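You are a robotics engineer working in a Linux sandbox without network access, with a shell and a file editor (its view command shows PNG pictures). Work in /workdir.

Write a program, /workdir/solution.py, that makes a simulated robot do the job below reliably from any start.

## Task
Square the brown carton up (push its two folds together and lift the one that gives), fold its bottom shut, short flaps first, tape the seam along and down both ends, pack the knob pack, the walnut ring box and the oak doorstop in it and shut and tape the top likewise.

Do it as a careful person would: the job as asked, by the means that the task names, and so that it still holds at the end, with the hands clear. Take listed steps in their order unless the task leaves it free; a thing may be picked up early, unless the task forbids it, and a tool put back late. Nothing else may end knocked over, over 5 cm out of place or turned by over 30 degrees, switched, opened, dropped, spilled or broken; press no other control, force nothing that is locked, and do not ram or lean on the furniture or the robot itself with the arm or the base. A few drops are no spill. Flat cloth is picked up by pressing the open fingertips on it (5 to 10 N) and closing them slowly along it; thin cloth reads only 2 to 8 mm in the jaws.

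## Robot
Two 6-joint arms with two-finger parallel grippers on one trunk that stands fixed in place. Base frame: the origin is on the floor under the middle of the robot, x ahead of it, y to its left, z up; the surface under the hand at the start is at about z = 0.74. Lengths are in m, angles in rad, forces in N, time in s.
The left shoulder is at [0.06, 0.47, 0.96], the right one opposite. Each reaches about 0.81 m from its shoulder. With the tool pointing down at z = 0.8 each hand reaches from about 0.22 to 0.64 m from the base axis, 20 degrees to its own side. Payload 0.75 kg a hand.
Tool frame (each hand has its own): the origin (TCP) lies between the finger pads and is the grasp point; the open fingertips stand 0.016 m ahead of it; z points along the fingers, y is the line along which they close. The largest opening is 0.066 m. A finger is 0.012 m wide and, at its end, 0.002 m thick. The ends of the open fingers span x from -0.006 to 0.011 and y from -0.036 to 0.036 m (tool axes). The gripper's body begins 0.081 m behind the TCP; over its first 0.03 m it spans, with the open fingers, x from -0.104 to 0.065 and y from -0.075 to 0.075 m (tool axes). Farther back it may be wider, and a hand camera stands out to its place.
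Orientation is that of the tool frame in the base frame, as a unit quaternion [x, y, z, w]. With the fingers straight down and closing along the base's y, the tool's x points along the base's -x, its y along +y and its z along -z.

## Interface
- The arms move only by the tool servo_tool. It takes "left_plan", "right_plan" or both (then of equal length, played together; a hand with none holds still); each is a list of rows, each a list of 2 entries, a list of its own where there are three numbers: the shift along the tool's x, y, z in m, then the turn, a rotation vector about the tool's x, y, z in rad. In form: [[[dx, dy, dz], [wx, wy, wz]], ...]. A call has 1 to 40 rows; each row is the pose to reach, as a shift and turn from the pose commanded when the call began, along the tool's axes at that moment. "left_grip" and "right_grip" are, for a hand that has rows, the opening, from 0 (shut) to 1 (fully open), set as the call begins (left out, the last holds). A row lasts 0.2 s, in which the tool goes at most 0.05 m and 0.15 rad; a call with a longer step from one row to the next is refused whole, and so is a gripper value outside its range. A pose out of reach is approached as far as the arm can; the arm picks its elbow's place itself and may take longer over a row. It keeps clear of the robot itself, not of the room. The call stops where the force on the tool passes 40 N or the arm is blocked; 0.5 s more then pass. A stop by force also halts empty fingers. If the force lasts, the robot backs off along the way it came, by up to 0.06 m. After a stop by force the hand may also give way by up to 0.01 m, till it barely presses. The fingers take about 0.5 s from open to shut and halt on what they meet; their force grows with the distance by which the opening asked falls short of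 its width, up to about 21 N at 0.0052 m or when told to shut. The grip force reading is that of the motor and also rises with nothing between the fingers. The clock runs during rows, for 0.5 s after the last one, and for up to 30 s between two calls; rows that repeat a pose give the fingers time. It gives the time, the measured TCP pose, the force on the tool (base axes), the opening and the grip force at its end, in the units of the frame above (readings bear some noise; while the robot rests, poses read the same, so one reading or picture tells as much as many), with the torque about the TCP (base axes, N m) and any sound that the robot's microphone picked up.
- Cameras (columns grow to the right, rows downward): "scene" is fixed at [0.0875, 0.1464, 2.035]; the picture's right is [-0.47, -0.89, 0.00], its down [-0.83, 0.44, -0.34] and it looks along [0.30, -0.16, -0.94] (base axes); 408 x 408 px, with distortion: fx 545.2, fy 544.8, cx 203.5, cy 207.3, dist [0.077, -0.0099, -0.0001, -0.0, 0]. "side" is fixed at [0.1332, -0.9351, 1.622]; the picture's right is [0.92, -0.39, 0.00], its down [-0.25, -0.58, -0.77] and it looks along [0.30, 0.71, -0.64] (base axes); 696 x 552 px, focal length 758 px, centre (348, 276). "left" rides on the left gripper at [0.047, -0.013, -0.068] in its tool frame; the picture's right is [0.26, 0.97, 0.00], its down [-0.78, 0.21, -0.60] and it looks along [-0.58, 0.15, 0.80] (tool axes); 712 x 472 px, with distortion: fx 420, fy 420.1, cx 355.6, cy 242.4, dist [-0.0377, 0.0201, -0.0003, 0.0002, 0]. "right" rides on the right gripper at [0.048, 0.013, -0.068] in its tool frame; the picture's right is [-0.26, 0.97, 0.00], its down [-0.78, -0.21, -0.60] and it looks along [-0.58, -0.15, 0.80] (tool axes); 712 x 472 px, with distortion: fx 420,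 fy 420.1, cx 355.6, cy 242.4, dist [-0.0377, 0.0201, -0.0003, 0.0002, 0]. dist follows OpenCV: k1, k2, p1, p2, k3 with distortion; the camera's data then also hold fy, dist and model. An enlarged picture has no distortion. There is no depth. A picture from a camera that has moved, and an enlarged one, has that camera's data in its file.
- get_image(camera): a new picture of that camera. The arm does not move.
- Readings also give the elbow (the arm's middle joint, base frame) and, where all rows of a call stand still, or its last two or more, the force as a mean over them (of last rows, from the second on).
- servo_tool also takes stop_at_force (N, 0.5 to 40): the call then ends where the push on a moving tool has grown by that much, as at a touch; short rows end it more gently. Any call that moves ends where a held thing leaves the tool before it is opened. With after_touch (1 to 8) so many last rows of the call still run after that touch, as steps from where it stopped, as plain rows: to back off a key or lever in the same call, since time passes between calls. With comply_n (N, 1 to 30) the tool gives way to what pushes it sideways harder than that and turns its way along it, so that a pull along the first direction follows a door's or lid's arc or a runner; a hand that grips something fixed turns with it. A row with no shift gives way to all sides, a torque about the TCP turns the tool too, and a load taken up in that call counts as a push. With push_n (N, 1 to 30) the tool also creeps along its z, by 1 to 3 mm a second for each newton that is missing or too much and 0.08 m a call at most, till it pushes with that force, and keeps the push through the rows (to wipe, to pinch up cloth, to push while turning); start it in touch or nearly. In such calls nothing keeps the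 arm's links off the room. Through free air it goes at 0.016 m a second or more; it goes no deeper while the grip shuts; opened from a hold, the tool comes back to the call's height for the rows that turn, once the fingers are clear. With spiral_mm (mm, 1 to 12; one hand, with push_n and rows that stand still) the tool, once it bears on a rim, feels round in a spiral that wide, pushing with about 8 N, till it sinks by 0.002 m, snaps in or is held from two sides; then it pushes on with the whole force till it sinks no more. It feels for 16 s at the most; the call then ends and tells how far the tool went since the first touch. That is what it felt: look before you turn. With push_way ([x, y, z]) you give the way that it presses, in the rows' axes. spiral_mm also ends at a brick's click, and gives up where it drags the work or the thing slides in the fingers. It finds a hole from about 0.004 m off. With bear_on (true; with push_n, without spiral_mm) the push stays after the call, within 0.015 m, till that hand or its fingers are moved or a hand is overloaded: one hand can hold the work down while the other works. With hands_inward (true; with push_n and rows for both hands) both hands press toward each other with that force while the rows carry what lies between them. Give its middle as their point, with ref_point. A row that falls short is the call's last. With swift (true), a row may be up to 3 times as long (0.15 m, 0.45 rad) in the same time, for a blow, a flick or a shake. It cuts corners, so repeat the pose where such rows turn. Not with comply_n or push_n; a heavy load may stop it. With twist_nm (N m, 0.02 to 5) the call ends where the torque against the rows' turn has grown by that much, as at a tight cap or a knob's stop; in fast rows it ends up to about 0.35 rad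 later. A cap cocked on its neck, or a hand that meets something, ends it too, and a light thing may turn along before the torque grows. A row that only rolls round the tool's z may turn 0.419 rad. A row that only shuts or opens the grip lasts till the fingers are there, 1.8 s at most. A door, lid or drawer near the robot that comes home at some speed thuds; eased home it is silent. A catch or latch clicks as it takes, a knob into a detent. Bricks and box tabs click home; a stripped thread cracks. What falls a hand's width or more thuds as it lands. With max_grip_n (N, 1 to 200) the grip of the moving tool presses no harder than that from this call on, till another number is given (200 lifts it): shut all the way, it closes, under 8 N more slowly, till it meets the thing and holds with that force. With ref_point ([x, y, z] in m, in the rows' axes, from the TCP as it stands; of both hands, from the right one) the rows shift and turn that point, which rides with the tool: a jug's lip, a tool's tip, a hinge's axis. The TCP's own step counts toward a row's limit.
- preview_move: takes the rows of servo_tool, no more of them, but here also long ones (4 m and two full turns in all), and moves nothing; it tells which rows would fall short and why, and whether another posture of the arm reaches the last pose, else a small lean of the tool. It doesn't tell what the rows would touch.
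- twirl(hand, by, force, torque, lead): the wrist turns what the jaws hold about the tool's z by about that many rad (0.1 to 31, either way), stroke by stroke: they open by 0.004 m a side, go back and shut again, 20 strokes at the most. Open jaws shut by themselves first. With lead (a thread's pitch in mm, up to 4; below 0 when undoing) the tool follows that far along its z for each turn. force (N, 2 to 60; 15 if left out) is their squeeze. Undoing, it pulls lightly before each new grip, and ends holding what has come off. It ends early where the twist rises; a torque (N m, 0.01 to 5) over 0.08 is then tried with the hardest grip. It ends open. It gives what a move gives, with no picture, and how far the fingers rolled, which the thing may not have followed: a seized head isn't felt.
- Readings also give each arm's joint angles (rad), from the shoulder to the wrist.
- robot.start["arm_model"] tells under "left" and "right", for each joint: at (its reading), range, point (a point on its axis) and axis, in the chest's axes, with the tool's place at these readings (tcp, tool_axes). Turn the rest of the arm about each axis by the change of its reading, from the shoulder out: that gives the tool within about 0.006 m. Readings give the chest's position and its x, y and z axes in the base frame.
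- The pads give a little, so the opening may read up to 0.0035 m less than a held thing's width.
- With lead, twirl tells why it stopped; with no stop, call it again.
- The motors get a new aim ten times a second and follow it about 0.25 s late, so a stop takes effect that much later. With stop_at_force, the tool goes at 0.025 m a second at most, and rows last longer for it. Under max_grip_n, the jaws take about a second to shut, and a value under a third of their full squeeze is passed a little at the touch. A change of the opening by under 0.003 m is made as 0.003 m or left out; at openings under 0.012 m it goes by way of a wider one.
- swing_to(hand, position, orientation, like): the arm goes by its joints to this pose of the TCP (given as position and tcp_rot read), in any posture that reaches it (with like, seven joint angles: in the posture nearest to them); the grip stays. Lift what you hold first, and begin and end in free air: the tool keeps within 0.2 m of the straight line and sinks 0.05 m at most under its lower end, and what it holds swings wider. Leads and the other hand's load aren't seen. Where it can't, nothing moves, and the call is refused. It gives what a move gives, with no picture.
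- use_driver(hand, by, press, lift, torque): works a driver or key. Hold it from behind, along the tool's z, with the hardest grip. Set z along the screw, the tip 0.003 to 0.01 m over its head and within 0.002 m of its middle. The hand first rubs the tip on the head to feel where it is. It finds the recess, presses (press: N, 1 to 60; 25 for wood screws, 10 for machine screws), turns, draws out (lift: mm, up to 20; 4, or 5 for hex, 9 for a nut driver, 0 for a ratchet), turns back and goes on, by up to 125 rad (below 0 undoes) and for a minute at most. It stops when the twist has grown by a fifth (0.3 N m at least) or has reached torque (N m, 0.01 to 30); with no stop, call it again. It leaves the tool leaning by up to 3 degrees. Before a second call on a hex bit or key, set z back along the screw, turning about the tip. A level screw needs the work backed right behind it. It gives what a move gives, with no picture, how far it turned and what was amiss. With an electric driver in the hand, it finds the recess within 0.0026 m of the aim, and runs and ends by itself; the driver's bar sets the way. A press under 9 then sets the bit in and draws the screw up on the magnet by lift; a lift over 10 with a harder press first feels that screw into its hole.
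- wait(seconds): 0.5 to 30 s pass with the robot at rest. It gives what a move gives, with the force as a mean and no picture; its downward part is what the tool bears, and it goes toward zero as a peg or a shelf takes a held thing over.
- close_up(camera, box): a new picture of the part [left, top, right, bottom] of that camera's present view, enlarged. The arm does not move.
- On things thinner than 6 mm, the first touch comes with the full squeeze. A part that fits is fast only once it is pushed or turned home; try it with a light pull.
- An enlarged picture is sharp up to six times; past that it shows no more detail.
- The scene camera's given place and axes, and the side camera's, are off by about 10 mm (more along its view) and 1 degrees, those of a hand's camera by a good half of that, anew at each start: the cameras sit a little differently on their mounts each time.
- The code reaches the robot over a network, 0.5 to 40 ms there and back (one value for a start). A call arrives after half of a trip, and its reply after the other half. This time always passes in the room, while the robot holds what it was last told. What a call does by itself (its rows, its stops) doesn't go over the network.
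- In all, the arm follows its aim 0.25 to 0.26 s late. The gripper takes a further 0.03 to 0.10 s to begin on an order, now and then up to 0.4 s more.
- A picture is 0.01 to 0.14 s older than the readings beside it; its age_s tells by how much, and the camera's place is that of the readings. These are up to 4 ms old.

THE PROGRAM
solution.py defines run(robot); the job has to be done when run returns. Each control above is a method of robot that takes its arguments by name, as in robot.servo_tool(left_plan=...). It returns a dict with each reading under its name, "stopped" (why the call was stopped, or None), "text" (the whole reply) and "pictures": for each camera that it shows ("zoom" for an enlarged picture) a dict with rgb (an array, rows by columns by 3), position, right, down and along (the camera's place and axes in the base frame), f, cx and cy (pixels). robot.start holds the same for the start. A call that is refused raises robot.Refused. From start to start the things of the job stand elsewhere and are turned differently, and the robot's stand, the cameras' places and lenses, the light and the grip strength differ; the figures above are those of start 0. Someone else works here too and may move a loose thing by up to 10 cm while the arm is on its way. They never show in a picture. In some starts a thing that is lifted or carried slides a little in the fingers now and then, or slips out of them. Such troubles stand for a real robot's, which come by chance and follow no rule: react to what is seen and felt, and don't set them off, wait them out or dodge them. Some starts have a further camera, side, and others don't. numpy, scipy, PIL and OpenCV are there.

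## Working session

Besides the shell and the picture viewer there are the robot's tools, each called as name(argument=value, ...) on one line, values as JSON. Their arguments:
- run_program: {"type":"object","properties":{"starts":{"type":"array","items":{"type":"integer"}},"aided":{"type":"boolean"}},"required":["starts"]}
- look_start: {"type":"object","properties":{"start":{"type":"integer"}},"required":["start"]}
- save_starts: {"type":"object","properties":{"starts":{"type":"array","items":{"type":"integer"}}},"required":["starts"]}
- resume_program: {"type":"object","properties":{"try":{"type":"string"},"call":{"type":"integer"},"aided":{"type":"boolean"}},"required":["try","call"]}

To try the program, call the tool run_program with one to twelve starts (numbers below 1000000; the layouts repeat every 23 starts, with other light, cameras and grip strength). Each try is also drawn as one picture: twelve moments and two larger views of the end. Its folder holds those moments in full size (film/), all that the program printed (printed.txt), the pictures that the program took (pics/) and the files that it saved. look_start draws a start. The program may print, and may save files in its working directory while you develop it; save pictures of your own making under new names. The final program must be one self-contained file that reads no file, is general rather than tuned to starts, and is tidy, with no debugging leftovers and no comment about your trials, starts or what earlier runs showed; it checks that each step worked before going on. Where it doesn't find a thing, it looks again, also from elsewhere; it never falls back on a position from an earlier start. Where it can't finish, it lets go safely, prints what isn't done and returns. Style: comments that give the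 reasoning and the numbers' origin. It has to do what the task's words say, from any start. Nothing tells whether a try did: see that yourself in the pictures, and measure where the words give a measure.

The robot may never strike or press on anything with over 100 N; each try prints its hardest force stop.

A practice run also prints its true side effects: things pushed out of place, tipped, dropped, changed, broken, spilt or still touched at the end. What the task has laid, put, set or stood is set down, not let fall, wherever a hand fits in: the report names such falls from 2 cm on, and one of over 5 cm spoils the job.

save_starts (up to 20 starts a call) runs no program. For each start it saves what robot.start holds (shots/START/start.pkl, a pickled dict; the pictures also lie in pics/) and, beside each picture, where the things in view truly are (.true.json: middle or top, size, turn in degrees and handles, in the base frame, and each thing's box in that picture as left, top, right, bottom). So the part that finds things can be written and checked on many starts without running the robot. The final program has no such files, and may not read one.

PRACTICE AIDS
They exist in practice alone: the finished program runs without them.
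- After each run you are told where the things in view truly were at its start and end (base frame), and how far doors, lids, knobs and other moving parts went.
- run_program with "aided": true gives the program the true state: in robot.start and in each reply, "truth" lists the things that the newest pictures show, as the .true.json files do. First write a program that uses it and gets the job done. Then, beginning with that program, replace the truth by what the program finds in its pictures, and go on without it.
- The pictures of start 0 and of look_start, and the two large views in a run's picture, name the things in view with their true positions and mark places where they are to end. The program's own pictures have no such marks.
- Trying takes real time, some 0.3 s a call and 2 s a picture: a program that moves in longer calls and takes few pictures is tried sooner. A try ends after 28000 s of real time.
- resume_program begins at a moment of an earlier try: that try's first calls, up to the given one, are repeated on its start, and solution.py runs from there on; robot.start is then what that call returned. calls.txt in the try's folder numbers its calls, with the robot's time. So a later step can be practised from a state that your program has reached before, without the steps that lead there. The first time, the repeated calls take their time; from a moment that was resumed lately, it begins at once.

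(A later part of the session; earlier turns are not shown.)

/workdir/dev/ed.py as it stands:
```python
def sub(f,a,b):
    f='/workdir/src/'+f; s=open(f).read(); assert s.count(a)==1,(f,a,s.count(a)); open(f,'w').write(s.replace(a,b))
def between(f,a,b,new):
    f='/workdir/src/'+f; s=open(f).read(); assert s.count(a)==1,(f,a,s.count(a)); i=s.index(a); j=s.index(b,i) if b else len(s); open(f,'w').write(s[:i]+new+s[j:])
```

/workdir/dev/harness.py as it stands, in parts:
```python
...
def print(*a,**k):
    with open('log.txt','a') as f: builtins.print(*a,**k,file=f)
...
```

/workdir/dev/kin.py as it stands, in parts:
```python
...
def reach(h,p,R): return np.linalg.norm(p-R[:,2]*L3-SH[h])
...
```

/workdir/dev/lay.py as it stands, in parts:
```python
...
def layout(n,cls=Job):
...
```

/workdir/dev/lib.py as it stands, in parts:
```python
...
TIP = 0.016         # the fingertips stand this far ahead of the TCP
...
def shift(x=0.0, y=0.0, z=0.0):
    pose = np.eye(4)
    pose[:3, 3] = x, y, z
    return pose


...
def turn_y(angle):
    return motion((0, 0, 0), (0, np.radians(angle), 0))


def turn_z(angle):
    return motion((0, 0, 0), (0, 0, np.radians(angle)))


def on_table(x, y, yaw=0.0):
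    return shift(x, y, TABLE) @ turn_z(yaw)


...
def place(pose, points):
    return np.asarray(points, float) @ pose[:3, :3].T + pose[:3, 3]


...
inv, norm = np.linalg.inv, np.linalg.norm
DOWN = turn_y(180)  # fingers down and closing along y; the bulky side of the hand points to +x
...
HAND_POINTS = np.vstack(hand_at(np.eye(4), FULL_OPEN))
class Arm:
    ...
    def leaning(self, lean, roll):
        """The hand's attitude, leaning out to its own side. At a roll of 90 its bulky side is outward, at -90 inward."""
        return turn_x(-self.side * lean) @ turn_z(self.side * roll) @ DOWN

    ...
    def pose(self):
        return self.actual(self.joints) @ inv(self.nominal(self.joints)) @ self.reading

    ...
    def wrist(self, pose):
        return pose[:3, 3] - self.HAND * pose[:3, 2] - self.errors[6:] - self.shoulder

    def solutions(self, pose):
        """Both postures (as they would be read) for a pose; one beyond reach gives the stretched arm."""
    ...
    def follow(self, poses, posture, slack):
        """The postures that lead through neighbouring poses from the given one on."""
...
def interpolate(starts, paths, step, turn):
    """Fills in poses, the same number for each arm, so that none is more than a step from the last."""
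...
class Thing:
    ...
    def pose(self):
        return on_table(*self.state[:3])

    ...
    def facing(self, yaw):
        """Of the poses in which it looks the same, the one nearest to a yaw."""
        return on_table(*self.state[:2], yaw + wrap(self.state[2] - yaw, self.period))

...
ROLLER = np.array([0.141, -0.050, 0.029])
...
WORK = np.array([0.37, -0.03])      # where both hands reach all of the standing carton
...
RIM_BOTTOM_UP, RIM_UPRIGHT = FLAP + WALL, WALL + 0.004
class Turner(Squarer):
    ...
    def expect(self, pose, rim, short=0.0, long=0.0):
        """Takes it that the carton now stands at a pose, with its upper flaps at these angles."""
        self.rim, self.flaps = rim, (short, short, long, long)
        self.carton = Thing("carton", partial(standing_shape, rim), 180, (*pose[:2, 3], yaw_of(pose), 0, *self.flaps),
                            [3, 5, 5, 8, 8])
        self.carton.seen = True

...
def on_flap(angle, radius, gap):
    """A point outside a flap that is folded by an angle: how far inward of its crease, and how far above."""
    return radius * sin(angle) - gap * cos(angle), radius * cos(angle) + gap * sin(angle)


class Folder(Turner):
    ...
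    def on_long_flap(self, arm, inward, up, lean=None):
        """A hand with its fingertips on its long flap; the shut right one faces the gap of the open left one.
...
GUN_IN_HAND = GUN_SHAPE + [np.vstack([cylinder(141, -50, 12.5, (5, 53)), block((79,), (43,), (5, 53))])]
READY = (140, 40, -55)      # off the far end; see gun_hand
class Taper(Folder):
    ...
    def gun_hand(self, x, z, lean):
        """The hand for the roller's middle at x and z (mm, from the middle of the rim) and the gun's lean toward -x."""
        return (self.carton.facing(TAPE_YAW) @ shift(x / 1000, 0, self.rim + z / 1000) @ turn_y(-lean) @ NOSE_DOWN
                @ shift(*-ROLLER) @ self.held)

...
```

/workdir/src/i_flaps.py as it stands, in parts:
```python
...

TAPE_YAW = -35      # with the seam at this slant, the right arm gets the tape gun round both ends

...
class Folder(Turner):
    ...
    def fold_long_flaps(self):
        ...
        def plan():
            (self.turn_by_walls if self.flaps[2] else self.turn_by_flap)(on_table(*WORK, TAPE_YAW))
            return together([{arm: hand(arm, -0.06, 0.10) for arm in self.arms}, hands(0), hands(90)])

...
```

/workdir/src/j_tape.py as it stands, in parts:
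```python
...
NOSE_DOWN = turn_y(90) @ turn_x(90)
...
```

```bash
cd /workdir; cat dev/harness.py dev/full.py dev/dry.py dev/build.sh dev/lg.sh dev/fake.py; python3 dev/tab.py 2>&1 | head -40
```

```text
# ================= development harness (not part of the final program) =================
import pickle, os, time, traceback
np.set_printoptions(precision=4, suppress=True, linewidth=200)
import sys,types
def _reg():
    m=types.ModuleType(__name__); m.__dict__.update(globals()); sys.modules[__name__]=m
class Spy:
    def __init__(s,r,n=0): s.r=r; s.n=n; s.start=r.start; s.Refused=r.Refused; s.last=r.start; s.T={}; s.note(r.start); s.log=[]
    def note(s,r):
        s.last=r
        for t in r.get('truth',[]): s.T[t['name']]=dict(t,n=s.n)
    def __getattr__(s,name):
        def f(**k):
            r=getattr(s.r,name)(**k); s.n+=1; s.note(r)
            if r.get('stopped'): print(s.n,'STOP',r['stopped'][:110])
            if r.get('sound'): print(s.n,'SOUND',r['sound'])
            s.log.append((s.n,name,{a:b for a,b in r.items() if a not in('pictures','text')}))
            return r
        return f
    def car(s,tag=''):
        T={t['name'].replace('brown carton','').strip():t for t in s.last.get('truth',[]) if 'brown carton' in t['name']}
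        c=T.get(''); w=T.get('left wall') or T.get('right wall') or {}
        print(s.n,tag,':',*((*np.int32(np.round(np.array(c['centre'])*1e3)),int(c['yaw']),c['tilt']) if c else ()),'W',w.get('now'),' '.join(''.join(x[0] for x in n.split()[:2])+f"{t['now']:.0f}" for n,t in sorted(T.items(),key=lambda a:a[0].split()[1:]+[a[0]]) if 'flap' in n and abs(t['now'])>2),end='')
def dump(obj,f):
    _reg(); r=obj.robot; obj.robot=None
    try: pickle.dump(obj,open(f,'wb'))
    finally: obj.robot=r
def load(f,robot=None):
    _reg(); o=pickle.load(open(f,'rb')); o.robot=robot; return o
_play=Mover.play
def _dplay(s,postures,**k):
    n0=s.robot.n
    try: _play(s,postures,**k)
    except Failed as e:
        print(s.robot.n,'PLAY',str(e)[:130])
        if 'row' in str(e) and 'force' not in str(e):
            for a,P in postures.items():
                P=np.array(P); i=np.argmin([distance(a.nominal(q),a.reading)[1]+5*distance(a.nominal(q),a.reading)[0] for q in P]); print('   ',a.name,i,len(P),'plan',P[i],'read',a.joints)
        raise
Mover.play=_dplay
QUIET=False
def _note(s,thing,views,state,support,in_sight):
    R=s.robot; n={'carton':'brown carton','tape gun':'red tape gun'}.get(thing.name,thing.name); t=R.T.get(n)
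    if not(QUIET and support>=.8 and in_sight>=.35): print(R.n,'see',thing.name[:6],np.round(state[:2]*1e3).astype(int),np.round(state[2:]).astype(int),'%.2f %.2f'%(support,in_sight),'|',t and (t['centre'][:2],t['yaw']) if t and t['n']>=R.n-1 else '')
    for i,v in enumerate(views):
        im=np.uint8(np.clip(v.rgb,0,255)).copy()
        for q in thing.solids(state): cv2.polylines(im,[cv2.convexHull(np.int32(v.project(q)*16))],True,(0,255,0) if support>=.7 and in_sight>=.25 else (255,0,0),1,cv2.LINE_AA,4)
        cv2.putText(im,f'{R.n} {support:.2f}',(4,22),0,0.8,(0,0,255),2); cv2.imwrite(f'see_{R.n:03d}_{i}.jpg',im[...,::-1])
Watcher.note=_note
def _dbg(s,*a):
    R=s.robot
    if isinstance(a[0],str) and a[0]=='seat':
        print(R.n,'hold',a[0][:4],np.r_[a[1][:3]*1e3,np.degrees(a[1][3:])].round().astype(int),'%.2f'%a[2],['%.3f'%h.width for h in s.arms]); return
    if R.aided: R.get_image(camera="scene")
    R.car(' '.join(str(np.round(x).astype(int) if isinstance(x,list) else x) for x in a if isinstance(x,(str,int,float)) or isinstance(x,list) and len(x)==3))
    for h in s.arms: print(' |',h.name[0],*((h.goal-h.pose)[:3,3]*1e3).round().astype(int),'w%.0f'%(h.width*1e3),end='')
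    print()
Job.debug=_dbg
def begin(robot,res=None):
    R=Spy(robot,res[1] if res else 0); R.aided='truth' in robot.start
    if not res: return Job(R)
    return load(f'/workdir/runs/{res[0]}/at_{res[1]}.pkl',R)
def mark(g,tag):
    print('==',tag,g.robot.n); dump(g,f'at_{g.robot.n}.pkl')
SHOT=[0]
def shot(g,tag,point=None,size=0.4,side=True,hand=None):
    """debug pictures: scene zoom and side zoom about a point"""
    R=g.robot; point=np.array(point if point is not None else (*g.carton.state[:2],0.84)); ims=[]
    ims.append(g.zoom(point,size).rgb)
    if side and 'side' in R.start['pictures']:
        v=View(R.start['pictures']['side'],np.eye(4)); h=size/2/v.pixel_size(point); u,w=np.clip(v.project(point),h,v.size-h)
        ims.append(R.close_up(camera='side',box=[int(u-h),int(w-h),int(u+h),int(w+h)])['pictures']['zoom']['rgb'])
    if hand: ims.append(R.get_image(camera=hand)['pictures'][hand]['rgb'])
    for i,im in enumerate(ims):
        im=np.uint8(np.clip(im,0,255)).copy(); cv2.putText(im,f'{R.n} {tag}',(4,26),0,0.9,(255,0,0),2); cv2.imwrite(f'shot_{R.n:03d}_{i}.jpg',im[...,::-1])
def guarded(f):
    def run(robot):
        try: f(robot)
        except Exception:
            t=traceback.format_exc().splitlines(); print('\n'.join([l.strip()[20:] for l in t if l.strip().startswith('File')][-5:]+t[-1:]))
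        robot.close_up(camera='scene',box=[0,0,20,20])
    return run
TRACE=[False]
_play2=Mover.play
def _tplay(s,postures,**k):
    try: _play2(s,postures,**k)
    finally:
        if TRACE[0]:
            L=s.robot.last
            print(s.robot.n,*[f"{h.name[0]} {(h.pose[:3,3]*1e3).round().astype(int)} c{((h.command-h.reading)[:3,3]*1e3).round().astype(int)} F{np.round(L[h.name+'_wrist_force']).astype(int)}".replace('  ',' ').replace('[ ','[') for h in postures])
Mover.play=_tplay
_dbg0=Job.debug
def _dbg2(s,*a):
    if isinstance(a[0],str) and a[0]=='tape':
        print(s.robot.n,'tape %.2f'%a[1],np.round(np.array(a[2])*1e3))
        for i,v in enumerate(a[3]): cv2.imwrite(f'tape_{s.robot.n:04d}_{i}.jpg',np.uint8(np.clip(v.rgb,0,255))[...,::-1])
    elif VERB[0] or (isinstance(a[0],str) and a[0] in KEY): _dbg0(s,*a)
VERB=[True]; KEY=set()
Job.debug=_dbg2
def flow(g,first=0,last=99,tries=4):
    steps=[("cal",g.calibrate),("survey",g.survey),("square",g.square_up),("stand",g.stand_up),("bottom",g.shut),("over",g.turn_over)]+[(n,partial(lambda n:g.pack(next(i for i in g.items if n in i.name)),n)) for n in("knob","doorstop","ring")]+[("top",g.shut)]
    for name,step in steps[first:last]:
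        if not any(g.succeeds(step) for _ in range(tries)): print('NOT DONE',name); return
        mark(g,name)
import builtins
def print(*a,**k):
    with open('log.txt','a') as f: builtins.print(*a,**k,file=f)
_succ=Job.succeeds
def _dsucc(s,step,*a):
    def wrapped(*a):
        try: step(*a)
        except Exception as e:
            t=traceback.extract_tb(e.__traceback__); print(s.robot.n,'FAIL','>'.join(f.name for f in t[1:] if f.name[0] not in '_<' and f.name not in('play','move','stay'))[:110],':',str(e)[:100])
            try: shot(s,'fail',size=0.6,side=False)
            except Exception: pass
            raise
    return _succ(s,wrapped,*a)
Job.succeeds=_dsucc
_lg=Job.let_go
def _dlg(s):
    try: _lg(s)
    except Exception as e:
        print(s.robot.n,'FAIL let_go','>'.join(f.name for f in traceback.extract_tb(e.__traceback__)[1:] if f.name[0] not in '_<')[:80],str(e)[:100]); raise
Job.let_go=_dlg
@guarded
def run(robot):
    global QUIET; QUIET=True
    flow(begin(robot),tries=3)
from lay import *
import traceback, inspect
from scipy.spatial import ConvexHull
Arm.give=lambda s,j,f:0.0
def cloud(s):
    s=s if len(s)<20 else s[::3]
    return np.vstack([a+(b-a)*t for a,b in itertools.combinations(s,2) for t in (0,.25,.5,.75,1)])
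def depth(solid,pts):
    lo,hi=solid.min(0),solid.max(0); pts=pts[np.all((pts>lo)&(pts<hi),1)]
    if not len(pts): return 0
    e=ConvexHull(solid).equations; return max(0,(-(pts@e[:,:3].T+e[:,3]).max(1)).max())
def where():
    return '>'.join([f.function for f in inspect.stack(0)[::-1] if f.filename.endswith('lib.py') and f.function not in('play','move','stay','succeeds','<genexpr>','<lambda>','plan','settle','seal','shut','square_up','<listcomp>','<dictcomp>')][-3:])
class Dry(Job):
    def play(s,postures,grip=None,hold=1,**o):
        s.calls+=1; w=where()
        for arm,path in postures.items():
            if grip is not None: arm.width=(grip[arm] if isinstance(grip,dict) else grip)*FULL_OPEN
            for q in path[::-2]:
                P=arm.actual(q); H=hand_at(P,arm.width)[:4]+[place(P,f) for f in fingers(arm.width)+whole_fingers(arm.width,45)]; L=[place(P,l) for l in arm.load]; pts=np.vstack(H+L)
                body=np.vstack(H[:4]+L)
                s.worst('table',w,TABLE+0.002-np.vstack(H[:4]+(L if 'roll' in w or 'bring' in w else []))[:,2].min())
                s.worst('platform',w,np.minimum(0.2-pts[:,0],0.836-pts[:,2]).max())
                s.worst('stand',w,np.minimum(pts[:,0]-s.stand-np.minimum(0.45*(pts[:,2]-TABLE),0.03),1.02-pts[:,2]).max())
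                for t in (s.gun,*s.items,s.carton):
                    if not t.seen or pts[:,2].min()>t.top: continue
                    own=t is s.carton or (t is s.gun and 'gun' in w) or (t is s.cur and ('pick' in w or 'set_down' in w))
                    if t is s.carton and ('pack' in w or 'lay_tape' in w): continue
                    C=np.vstack([cloud(x) for x in t.solids()])
                    s.worst(t.name[:6],w,max(depth(h,C) for h in (H[:4] if own and t is not s.carton else H[:4]+L if own else H+L)))
            arm.joints=path[-1].copy(); arm.reading=arm.command=arm.nominal(path[-1])
        A,B=(hand_at(a.pose,a.width)[:4]+[place(a.pose,l) for l in a.load] for a in s.arms)
        if norm(s.left.pose[:3,3]-s.right.pose[:3,3])<0.35:
            C=np.vstack([cloud(b) for b in B]); s.worst('hands',w,max(depth((a[:,None]+block(*[(-6,6)]*3)).reshape(-1,3),C) for a in A))
    def worst(s,k,w,d):
        if d>0.002: s.hits[k,w]=max(s.hits.get((k,w),0),d)
    def bend_over(s,arm,end):
        before, after = (arm.parked((end[3], np.copysign(0.5, j[4]), end[5])) for j in (arm.posture, end))
        s.swing({arm:before}); arm.joints=arm.posture=after; arm.reading=arm.command=arm.nominal(after)
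    def grip(s,arms,width):
        Job.grip(s,arms,width); w=inspect.stack(0)[1].function
        if width==0:
            for a in arms: a.width={'pick':s.cur and s.cur.width-.001,'take_gun':.022}.get(w,.003)
    def pick(s,item,choose): s.cur=item; s.log.append(item.name[0]); return Job.pick(s,item,choose)
    def set_down(s,arm,item,grip,spot): s.cur=item; return Job.set_down(s,arm,item,grip,spot)
    def match(s,t,v,st): t.seen=True; return True
    def find(s,t):
        t.seen=True
        if t is s.carton and s.moved is not None and inspect.stack(0)[1].function in('square','find_standing') and s.calls>s.moved+8:
            s.moved=s.calls; t.state[:3]+=s.rng.normal(0,(.003,.003,1.2))+((0,s.rng.uniform(0,.025),0) if len(t.state)==4 else 0)
    def find_flat(s): pass
    def zoom(s,*a): pass
    def hand_view(s,a): pass
    def close_view(s,*a): pass
    def seat(s,arm,grip,shape,field,views,swivels=(0,)):
        if len(swivels)>1: grip=grip@inv(motion((0,0,0),(0,np.radians(s.rng.uniform(-6,10)),0)))
        arm.load=[place(inv(grip),x) for x in shape]; return grip,1
    def check_tape(s): s.find_standing(); s.end_views()
    def succeeds(s,step,*a):
        def f(*a):
            try: step(*a)
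            except Failed as e:
                if sum('!' in l for l in s.log)<3: s.log.append('\n    !'+'>'.join(f.name for f in traceback.extract_tb(e.__traceback__)[1:] if f.name not in('move','settle','<dictcomp>','plan','follow'))[-60:]+': '+str(e)[:60]+' ')
                raise
        return Job.succeeds(s,f,*a)
lib.print=lambda *a:None
def setup(n,seed):
    g=layout(n,Dry); g.log=[]; g.hits={}; g.calls=0; g.cur=None; g.moved=0; g.rng=r=np.random.default_rng(seed*100+n); P=Plan.points()
    g.robot.Refused=KeyError; g.robot.wait=lambda **k:None
    g.stand=(g.leaf[0]-.085) if g.leaf is not None else 1
    for a in g.arms: a.errors=r.normal(0,1,9)*g.ARM_SPREAD*0.8; a.rebase()
    far=max(.615,np.vstack(g.others(None))[:,0].max()+.025); g.left.far=g.right.far=far
    if seed:
        it=(g.items+[g.carton,g.gun])[r.integers(5)]; s0=it.state.copy()
        for _ in range(100):
            it.state=s0+np.r_[r.uniform(-.07,.07,2),r.uniform(-20,20)]; c=np.vstack(it.solids())
            if not (Plan.covered(it.solids())&Plan.covered(g.others(it),1,.01)).any() and c[:,0].min()>.26 and c[:,0].max()<far-.02 and c[:,1].max()<LEFT[n] and c[:,1].min()>LEFT[n]-.8: g.log.append('(%s %s)'%(it.name[:4],np.round(it.state-s0,2))); break
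        else: it.state=s0
    g.table=(P[...,0]>.282)&(P[...,0]<far-.009)&(P[...,1]<LEFT[n]-.004)&(P[...,1]>LEFT[n]-.8)&(P[...,1]>g.gun.state[1])
    g.park(); g.hits={}
    return g
def simulate(a):
    n,seed,last=a; t=time.time(); g=setup(n,seed)
    for name,step in list(g.steps())[2:last]:
        if not any(g.succeeds(step) for _ in range(2)): g.log.append('NOT DONE '+name); break
        g.log.append('|')
    print(n,seed,'%.0fs'%(time.time()-t),''.join(g.log),*['\n    x %s %s %.0f'%(*k,d*1e3) for k,d in g.hits.items() if not(k[0]=='carton' and 'fold_short' in k[1] or k[0]=='stand' and ('lay_tape' in k[1] or 'bring' in k[1]) or k==('platform','stand_up') and d<.013 or k==('table','turn_over') and d<.008)],flush=True)
if __name__=='__main__':
    seeds=eval(sys.argv[1]); last=int(sys.argv[2]); ns=list(map(int,sys.argv[3:])) or range(23)
    from multiprocessing import Pool
    Pool(2).map(simulate,[(n,s,last) for s in seeds for n in ns],1)
#!/bin/bash
# build.sh [exp.py]: solution.py = src + harness + experiment; without arguments the final program
cd /workdir
cat src/*.py > dev/lib.py
if [ $# -gt 0 ]; then cat src/*.py dev/harness.py "$@" > solution.py; else cat src/*.py > solution.py; fi
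python3 -m py_compile solution.py
#!/bin/bash
# lg.sh n [pattern]: key lines of the logs of the last n runs
cd /workdir/runs; for d in $(ls | sort -n | tail -${1:-1}); do echo "## $d $(grep '^==' $d/log.txt | tr -d '=' | tr '\n' ' ')"; grep -E "${2:-FAIL|STOP|SOUND|NOT DONE|tape |Error|line }" $d/log.txt | cut -c1-210 | head -${3:-14}; done
import sys; sys.path.insert(0,'/workdir/dev')
from ld import *
from tru import things
class FakeRobot:
    def __init__(s,n): s.start=pickle.load(open(f'/workdir/shots/{n}/start.pkl','rb'))
def ortho(view,cell=0.004):
    P=Plan.points(); return sample(view.rgb,view.project(P),0.0)
if __name__=='__main__':
    ims=[]
    for n in range(23):
        g=Job(FakeRobot(n)); im=ortho(g.scene).astype(np.uint8)
        im=np.ascontiguousarray(im.transpose(1,0,2)[::-1,::-1])[10:165,15:]
        im=np.ascontiguousarray(im)
        for y in (0.15,0.2,0.25,0.3): c=int(299-(y+0.7)/0.004)-15; cv2.line(im,(c,0),(c,8),(255,0,0))
        cv2.putText(im,str(n),(250,20),0,0.6,(255,255,0),1); ims.append(im)
    tile(ims,4,380)
 0 S 0.39,-0.11,  -2     0.46,-0.46, +14     0.33,+0.20,-173     0.60,+0.18,-127     0.39,+0.10, +30     0.75,-0.15, -90    
 1 S 0.46,-0.09,-110     -                   0.57,+0.14, +24     0.36,+0.08, +71     0.40,+0.20,-154     -                  
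 2 S 0.35,-0.09, -94     -                   0.53,+0.06,  +8     0.40,+0.08, -30     0.36,+0.20,+122     -                  
 3 S 0.50,-0.12,-101     0.47,-0.42,  +6     0.50,+0.04, -12     0.31,+0.14, -36     0.47,+0.19,+162     -                  
 4 S 0.47,-0.10,-105     0.46,-0.46, +14     0.43,+0.09,+160     0.31,-0.01, -89     0.51,+0.17,  +7     0.75,-0.16, -92    
 5 S 0.41,-0.12,-118     0.42,-0.41, +10     0.56,+0.19,-176     0.39,+0.21, -65     0.45,+0.09, +39     0.73,-0.16, -93    
 6 S 0.32,-0.14,-101     0.41,-0.54, +15     0.52,-0.07, -52     0.36,+0.03,+142     0.49,+0.10,-169     0.71,-0.25, -90    
 7 S 0.39,-0.14, -90     -                   0.46,+0.03,+169     0.33,+0.15,  -8     0.48,+0.12,-165     -                  
 8 S 0.35,-0.22, -78     0.43,-0.50, +10     0.55,-0.03, -77     0.55,+0.09,-135     0.37,+0.05,+115     0.70,-0.26, -89    
 9 S -                   0.47,-0.54, +11     0.42,-0.04, +14     0.40,+0.05, -91     0.50,+0.09,+129     -                  
10 S 0.46,-0.19, -74     0.46,-0.49,  +5     0.52,+0.02,+136     0.33,-0.01,  +9     0.46,+0.12,+167     0.74,-0.21, -90    
11 S 0.41,-0.07, -68     -                   0.60,+0.12, -99     0.35,+0.15,+140     0.47,+0.14,  -4     -                  
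12 S 0.41,-0.15, -78     -                   0.49,+0.05,+176     0.55,+0.13, -49     0.34,+0.13,+179     -                  
13 S 0.39,-0.09, -90     0.43,-0.46, +10     0.55,+0.01, +97     0.39,+0.18, +20     0.47,+0.12, +88     0.72,-0.15, -90    
14 S 0.42,-0.13, -81     0.50,-0.44, +15     0.61,+0.05, -90     0.37,+0.04, -61     0.47,+0.19,+178     0.82,-0.15, -90    
15 S 0.47,-0.12,-103     0.47,-0.44, +18     0.57,+0.12, +60     0.32,+0.05,  +0     0.48,+0.12, -94     -                  
16 S 0.39,-0.19, -90     -                   0.43,-0.01, -11     0.33,-0.05, +31     0.31,+0.07, +31     -                  
17 S 0.41,-0.17, -92     0.47,-0.48,  +1     0.59,-0.14,+108     0.31,+0.08,+121     0.50,+0.01,-101     0.75,-0.25, -89    
18 S 0.34,-0.10, -21     0.42,-0.37,  +3     0.43,+0.05,+142     0.32,+0.13, +68     0.47,+0.22, -31     0.71,-0.09, -87    
19 S 0.47,-0.13,-105     -                   0.50,+0.05,-122     0.59,+0.17,+112     0.45,+0.17,  -4     -                  
20 S 0.44,-0.14, -90     -                   0.61,-0.05,+121     0.32,+0.12, +63     0.55,+0.15,+141     -                  
21 S 0.36,-0.20,-110     -                   0.38,-0.03, +15     0.32,+0.09, -55     0.51,+0.03,-110     -                  
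22 S 0.39,-0.12, -98     -                   0.55,+0.02,  +0     0.58,+0.19,-159     0.37,+0.10, -85     -                  
```

```bash
cd /workdir; cat dev/lay.py; cat > dev/y1.py <<'E'
from lay import *
g=layout(13,Job); arm=g.right
stops=[(150,70,0),READY,(135,5,-62),(125,-30,-62),(105,-30,-62),(112,24,-50),(85,26,-35),(50,-5,-15),(-20,-5,0),(-88,-5,25),(-100,24,45),(-122,10,58),(-122,-18,64),(-105,-45,64),(-160,-20,45),(-160,70,20),(-60,110,0)]
for dx,dy,yaw in [(0,0,-35),(0,-.02,-35),(-.01,-.02,-35),(0,-.02,-40),(0,-.02,-30),(0,-.035,-35)]:
  print('spot',dx,dy,yaw); lib.TAPE_YAW=yaw
  for rim in (RIM_BOTTOM_UP,RIM_UPRIGHT):
    g.expect(on_table(WORK[0]+dx,WORK[1]+dy,yaw),rim)
    o=[]
    for hang in (26,36,46):
        g.held=shift(-0.051,-0.018,0.032)@turn_y(-hang)@turn_z(180)@DOWN@shift(z=TIP)
        P=[g.gun_hand(*s) for s in stops]; d=np.array([norm(arm.wrist(p)) for p in P])
        best=None
        for q0 in arm.solutions(P[0]):
            try: Q=np.array(arm.follow(interpolate({arm:P[0]},{arm:P},.01,.05)[arm],q0,.02))
            except Failed: continue
            best=Q
        pts=np.vstack([np.vstack([place(p,HAND_POINTS)]+[place(p@inv(g.held),s) for s in GUN_IN_HAND]) for p in P])
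        o.append('%d: far %.0f near %.0f '%(hang,d[:6].max()*1e3,d[9:].max()*1e3)+('q5 %.2f dq %.2f'%(np.abs(best[:,4]).min(),np.abs(np.diff(best,axis=0)).max()) if best is not None else 'none')+' x%.0f'%(pts[:,0].max()*1e3)+' pl%.0f'%(np.minimum(0.2-pts[:,0],0.836-pts[:,2]).max()*1e3))
    print('   ',' | '.join(o))
E
cd dev; ../dev/build.sh; python3 y1.py
```

```text
from fake import *
LEFT=[.244,.256,.30,.265,.241,.24,.15,.256,.145,.21,.187,.24,.20,.256,.25,.24,.145,.16,.316,.277,.196,.166,.286]
def layout(n,cls=Job):
    g=cls(FakeRobot(n)); T=things(n)
    def st(t): c=t.get('centre',t.get('top')); return np.array([c[0],c[1],t['yaw']],float)
    for it in g.items: it.state=st(T[it.name]); it.seen=True
    g.gun.state=st(T['red tape gun']) if 'red tape gun' in T else np.array([.46,LEFT[n]-.70,12.]); g.gun.seen=True
    c=st(T['brown carton']) if 'brown carton' in T else np.array([.44,-.17,-128.])
    c[:2]+=0.064*np.array([cos(c[2]),sin(c[2])]); g.carton.state=c; g.carton.seen=True
    g.leaf=st(T['carton leaflet']) if 'carton leaflet' in T else None
    return g
if __name__=='__main__':
  for n in range(23):
    g=layout(n)
    print(n,[round(np.vstack(t.solids())[:,0].max(),3) for t in (g.carton,*g.items)],round(place(g.gun.pose,ROLLER)[0]+.0125,3),g.leaf is not None and round(g.leaf[0]-.085,3), g.leaf is not None and things(n)['carton leaflet']['size'])
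spot 0 0 -35
    26: far 540 near 510 q5 0.18 dq 0.25 x732 pl-34 | 36: far 573 near 544 q5 0.46 dq 0.10 x750 pl-34 | 46: far 607 near 578 q5 0.74 dq 0.10 x770 pl-34
    26: far 534 near 505 q5 0.03 dq 1.38 x732 pl-7 | 36: far 566 near 537 q5 0.26 dq 0.18 x750 pl-7 | 46: far 598 near 570 q5 0.55 dq 0.10 x770 pl-7
spot 0 -0.02 -35
    26: far 537 near 492 q5 0.17 dq 0.28 x732 pl-34 | 36: far 571 near 525 q5 0.45 dq 0.11 x750 pl-34 | 46: far 605 near 559 q5 0.73 dq 0.10 x770 pl-34
    26: far 532 near 485 q5 0.04 dq 1.03 x732 pl-7 | 36: far 564 near 517 q5 0.25 dq 0.20 x750 pl-7 | 46: far 596 near 551 q5 0.53 dq 0.10 x770 pl-7
spot -0.01 -0.02 -35
    26: far 528 near 493 q5 0.16 dq 0.28 x722 pl-34 | 36: far 561 near 526 q5 0.45 dq 0.11 x740 pl-34 | 46: far 595 near 560 q5 0.72 dq 0.08 x760 pl-34
    26: far 522 near 487 q5 0.05 dq 0.86 x722 pl-4 | 36: far 554 near 519 q5 0.24 dq 0.20 x740 pl-4 | 46: far 586 near 553 q5 0.52 dq 0.09 x760 pl-4
spot 0 -0.02 -40
    26: far 504 near 523 q5 0.16 dq 0.26 x705 pl-34 | 36: far 537 near 557 q5 0.44 dq 0.11 x725 pl-34 | 46: far 571 near 591 q5 0.72 dq 0.07 x743 pl-34
    26: far 497 near 518 q5 0.05 dq 0.82 x705 pl-7 | 36: far 529 near 550 q5 0.24 dq 0.18 x725 pl-9 | 46: far 561 near 584 q5 0.52 dq 0.09 x743 pl-9
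spot 0 -0.02 -30
    26: far 570 near 473 q5 0.16 dq 0.30 x756 pl-34 | 36: far 604 near 507 q5 0.44 dq 0.11 x775 pl-34 | 46: far 637 near 542 none x795 pl-34
    26: far 566 near 451 none x756 pl-4 | 36: far 598 near 483 q5 0.24 dq 0.20 x775 pl-4 | 46: far 630 near 517 none x795 pl-4
spot 0 -0.035 -35
    26: far 536 near 480 q5 0.16 dq 0.30 x732 pl-34 | 36: far 570 near 513 q5 0.44 dq 0.11 x750 pl-34 | 46: far 603 near 547 q5 0.72 dq 0.10 x770 pl-34
    26: far 531 near 470 q5 0.05 dq 0.80 x732 pl-7 | 36: far 563 near 503 q5 0.24 dq 0.21 x750 pl-7 | 46: far 595 near 536 q5 0.51 dq 0.10 x770 pl-7
```

```bash
cd /workdir; cat dev/ed.py; cd dev; python3 - <<'E'
from ed import *
sub('i_flaps.py','TAPE_YAW = -35 ','TAPE_YAW = -38 ')
sub('i_flaps.py','(on_table(*WORK, TAPE_YAW))','(on_table(*WORK - (0, 0.015), TAPE_YAW))')
sub('full.py'.replace('full','../dev/full'),'QUIET=True','QUIET=False')
E
./build.sh; sed -i 's/s.rng.uniform(-6,10)/s.rng.uniform(-12,6)/' dry.py; (time OMP_NUM_THREADS=1 python3 dry.py [0] 99 13 1 4 8 12 15 17 18 > dry.txt) 2>&1 | grep real; cut -c1-170 dry.txt | head -50
```

```text
def sub(f,a,b):
    f='/workdir/src/'+f; s=open(f).read(); assert s.count(a)==1,(f,a,s.count(a)); open(f,'w').write(s.replace(a,b))
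def between(f,a,b,new):
    f='/workdir/src/'+f; s=open(f).read(); assert s.count(a)==1,(f,a,s.count(a)); i=s.index(a); j=s.index(b,i) if b else len(s); open(f,'w').write(s[:i]+new+s[j:])
real	0m45.548s
13 0 13s owk||||k|oo|w||
1 0 14s ow||||kk|o|w||
8 0 3s okk|||
    !turn_over>close_in>turn_by_walls>close_in>approach: the work is out of reach 
    !turn_over>close_in>turn_by_walls>close_in>approach: the work is out of reach NOT DONE turning it over 
    x stand set_down>approach>swing 28
4 0 6s wk||
    !shut>seal>fold_long_flaps>close_in>approach: the work is out of reach 
    !shut>seal>fold_long_flaps>close_in>approach: the work is out of reach NOT DONE shutting and taping the bottom
15 0 5s wo||
    !shut>seal>fold_long_flaps>close_in>approach: the work is out of reach 
    !shut>seal>fold_long_flaps>close_in>approach: the work is out of reach NOT DONE shutting and taping the bottom
17 0 7s owkk||||k|o|w|| 
    x stand close_in>approach>swing 2 
    x stand pack>pick 2
18 0 12s wkkok||||k|o|w|| 
    x stand set_down>approach>swing 8
12 0 28s ok|||k|kk|o|w||
```

```bash
cd /workdir/dev; cat > y2.py <<'E'
from lay import *
g=layout(13,Job)
def rep(arm,P):
    o=['d%.0f'%(max(norm(arm.wrist(p)) for p in P)*1e3)]
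    for b in (0,1):
        Q=np.array([arm.solutions(p)[b] for p in P]); 
        o.append('b%d '%b+' '.join('%.2f..%.2f'%(Q[:,i].min(),Q[:,i].max()) for i in (3,4,5)))
    return ' | '.join(o)
print(g.right.limits[3:].round(2).tolist())
for dy,yaw in [(0,-35),(-.015,-38),(0,-38),(-.015,-35)]:
  lib.TAPE_YAW=yaw; print('spot',dy,yaw)
  for rim in (RIM_BOTTOM_UP,RIM_UPRIGHT):
    g.expect(on_table(WORK[0],WORK[1]+dy,yaw),rim)
    for arm in g.arms:
        P=[g.on_long_flap(arm,-.06,.1)]+[g.on_long_flap(arm,*on_flap(a,.046,.005)) for a in (0,45,90)]
        print('  long',arm.name[0],rep(arm,P))
    for arm in g.arms:
        def h(pose,gap=0,up=0):
            t=pose@shift(0,arm.side*(.075+gap),rim-.032+up)
            if arm is g.right: t=shift(*t[:3,3])@turn_z(10)
            return t@arm.leaning(40,90)
        P=[h(g.carton.pose,.02,.09),h(g.carton.pose),h(on_table(*WORK))]
        if rim>.15: print('  wall',arm.name[0],rep(arm,P))
E
python3 y2.py
```

```text
[[-3.03, 3.03], [-1.81, 2.18], [-3.03, 3.03]]
spot 0 -35
  long l d567 | b0 0.78..0.82 1.30..1.62 1.44..1.49 | b1 -2.36..-2.32 -1.62..-1.30 -1.71..-1.65
  long r d442 | b0 -0.02..-0.02 0.64..0.84 0.03..0.04 | b1 3.12..3.13 -0.84..-0.64 -3.11..-3.11
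  wall l d565 | b0 0.70..0.90 0.64..1.52 1.39..1.66 | b1 -2.44..-2.24 -1.52..-0.64 -1.75..-1.49
  wall r d412 | b0 0.79..0.97 0.74..0.92 1.38..1.65 | b1 -2.35..-2.17 -0.92..-0.74 -1.76..-1.49
  long l d549 | b0 0.78..0.85 1.20..1.49 1.32..1.36 | b1 -2.36..-2.29 -1.49..-1.20 -1.82..-1.78
  long r d426 | b0 -0.02..-0.02 0.46..0.63 0.04..0.04 | b1 3.12..3.12 -0.63..-0.46 -3.11..-3.10
spot -0.015 -38
  long l d588 | b0 0.79..0.80 1.37..1.72 1.46..1.54 | b1 -2.35..-2.34 -1.72..-1.37 -1.68..-1.60
  long r d431 | b0 -0.06..-0.05 0.62..0.84 0.10..0.12 | b1 3.08..3.09 -0.84..-0.62 -3.04..-3.02
  wall l d585 | b0 0.70..0.90 0.64..1.61 1.42..1.66 | b1 -2.44..-2.24 -1.61..-0.64 -1.72..-1.49
  wall r d412 | b0 0.79..0.98 0.75..0.92 1.36..1.62 | b1 -2.35..-2.16 -0.92..-0.75 -1.78..-1.52
  long l d570 | b0 0.78..0.83 1.27..1.57 1.36..1.40 | b1 -2.36..-2.31 -1.57..-1.27 -1.78..-1.74
  long r d415 | b0 -0.08..-0.07 0.44..0.63 0.12..0.14 | b1 3.06..3.07 -0.63..-0.44 -3.02..-3.00
spot 0 -38
  long l d580 | b0 0.78..0.81 1.36..1.70 1.42..1.50 | b1 -2.36..-2.33 -1.70..-1.36 -1.72..-1.64
  long r d442 | b0 -0.07..-0.07 0.64..0.85 0.13..0.15 | b1 3.07..3.08 -0.85..-0.64 -3.01..-2.99
  wall l d577 | b0 0.70..0.90 0.64..1.59 1.38..1.66 | b1 -2.44..-2.24 -1.59..-0.64 -1.76..-1.49
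  wall r d412 | b0 0.79..0.97 0.74..0.91 1.38..1.66 | b1 -2.35..-2.17 -0.91..-0.74 -1.76..-1.48
  long l d563 | b0 0.78..0.84 1.26..1.57 1.32..1.36 | b1 -2.37..-2.31 -1.57..-1.26 -1.83..-1.78
  long r d427 | b0 -0.10..-0.09 0.47..0.64 0.15..0.18 | b1 3.05..3.06 -0.64..-0.47 -2.99..-2.96
spot -0.015 -35
  long l d574 | b0 0.78..0.81 1.31..1.63 1.48..1.53 | b1 -2.36..-2.33 -1.63..-1.31 -1.67..-1.61
  long r d430 | b0 0.00..0.00 0.62..0.84 -0.00..-0.00 | b1 -3.14..-3.14 -0.84..-0.62 3.14..3.14
  wall l d574 | b0 0.70..0.90 0.64..1.53 1.43..1.66 | b1 -2.44..-2.24 -1.53..-0.64 -1.71..-1.49
  wall r d412 | b0 0.79..0.98 0.75..0.93 1.35..1.61 | b1 -2.35..-2.17 -0.93..-0.75 -1.79..-1.53
  long l d556 | b0 0.79..0.85 1.21..1.50 1.36..1.40 | b1 -2.36..-2.29 -1.50..-1.21 -1.78..-1.75
  long r d414 | b0 0.00..0.00 0.44..0.63 -0.00..-0.00 | b1 -3.14..-3.14 -0.63..-0.44 3.14..3.14
```

```bash
cd /workdir/dev; python3 - <<'E'
from ed import *
sub('i_flaps.py','TAPE_YAW = -38 ','TAPE_YAW = -36 ')
sub('i_flaps.py','(on_table(*WORK - (0, 0.015), TAPE_YAW))','(on_table(*WORK - 0.008, TAPE_YAW))')
E
./build.sh; (time OMP_NUM_THREADS=1 python3 dry.py [0] 99 13 1 4 8 15 0 > dry.txt) 2>&1 | grep real; cut -c1-170 dry.txt | head -50; ./build.sh dev/full.py
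```

```text
real	0m43.831s
13 0 12s owk||||k|oo|w|
    !shut>seal>lay_tape>roll: the right arm does not reach [ 0.631 -0.207  0.872] 
    !shut>seal>lay_tape>roll: the right arm does not reach [ 0.624 -0.207  0.916] NOT DONE shutting and taping the top 
    x stand let_go>park>swing 15 
    x stand let_go 13
1 0 13s ow||||kk|o|w||
8 0 5s okk||||k|o|w|| 
    x stand set_down>approach>swing 28
4 0 11s wk|||k|k|o|w||
0 0 6s ko||||k|o|w||
15 0 25s wo||||kk|o|ww||
```

```bash
cd /workdir/dev; python3 - <<'E'
from ed import *
between('j_tape.py','    def gun_hand(self','    def bring_gun','''    def gun_hand(self, x, z, lean):
        """The hand for the roller's middle at x and z (mm, from the middle of the rim) and the gun's lean toward -x.

        The gun leans less where the arm would not reach.
        """
        roller = self.carton.facing(TAPE_YAW) @ shift(x / 1000, 0, self.rim + z / 1000)
        hands = [roller @ turn_y(-share * lean) @ NOSE_DOWN @ shift(*-ROLLER) @ self.held for share in np.linspace(1, 0.75, 16)]
        return next((hand for hand in hands if norm(self.right.wrist(hand)) < self.right.REACH), hands[-1])

''')
E
./build.sh; (time OMP_NUM_THREADS=1 python3 dry.py [0] 99 13 > dry.txt) 2>&1 | grep real; cut -c1-170 dry.txt | head -50; ./build.sh dev/full.py
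```

```text
real	0m12.545s
13 0 12s owk||||k|oo|w||
```

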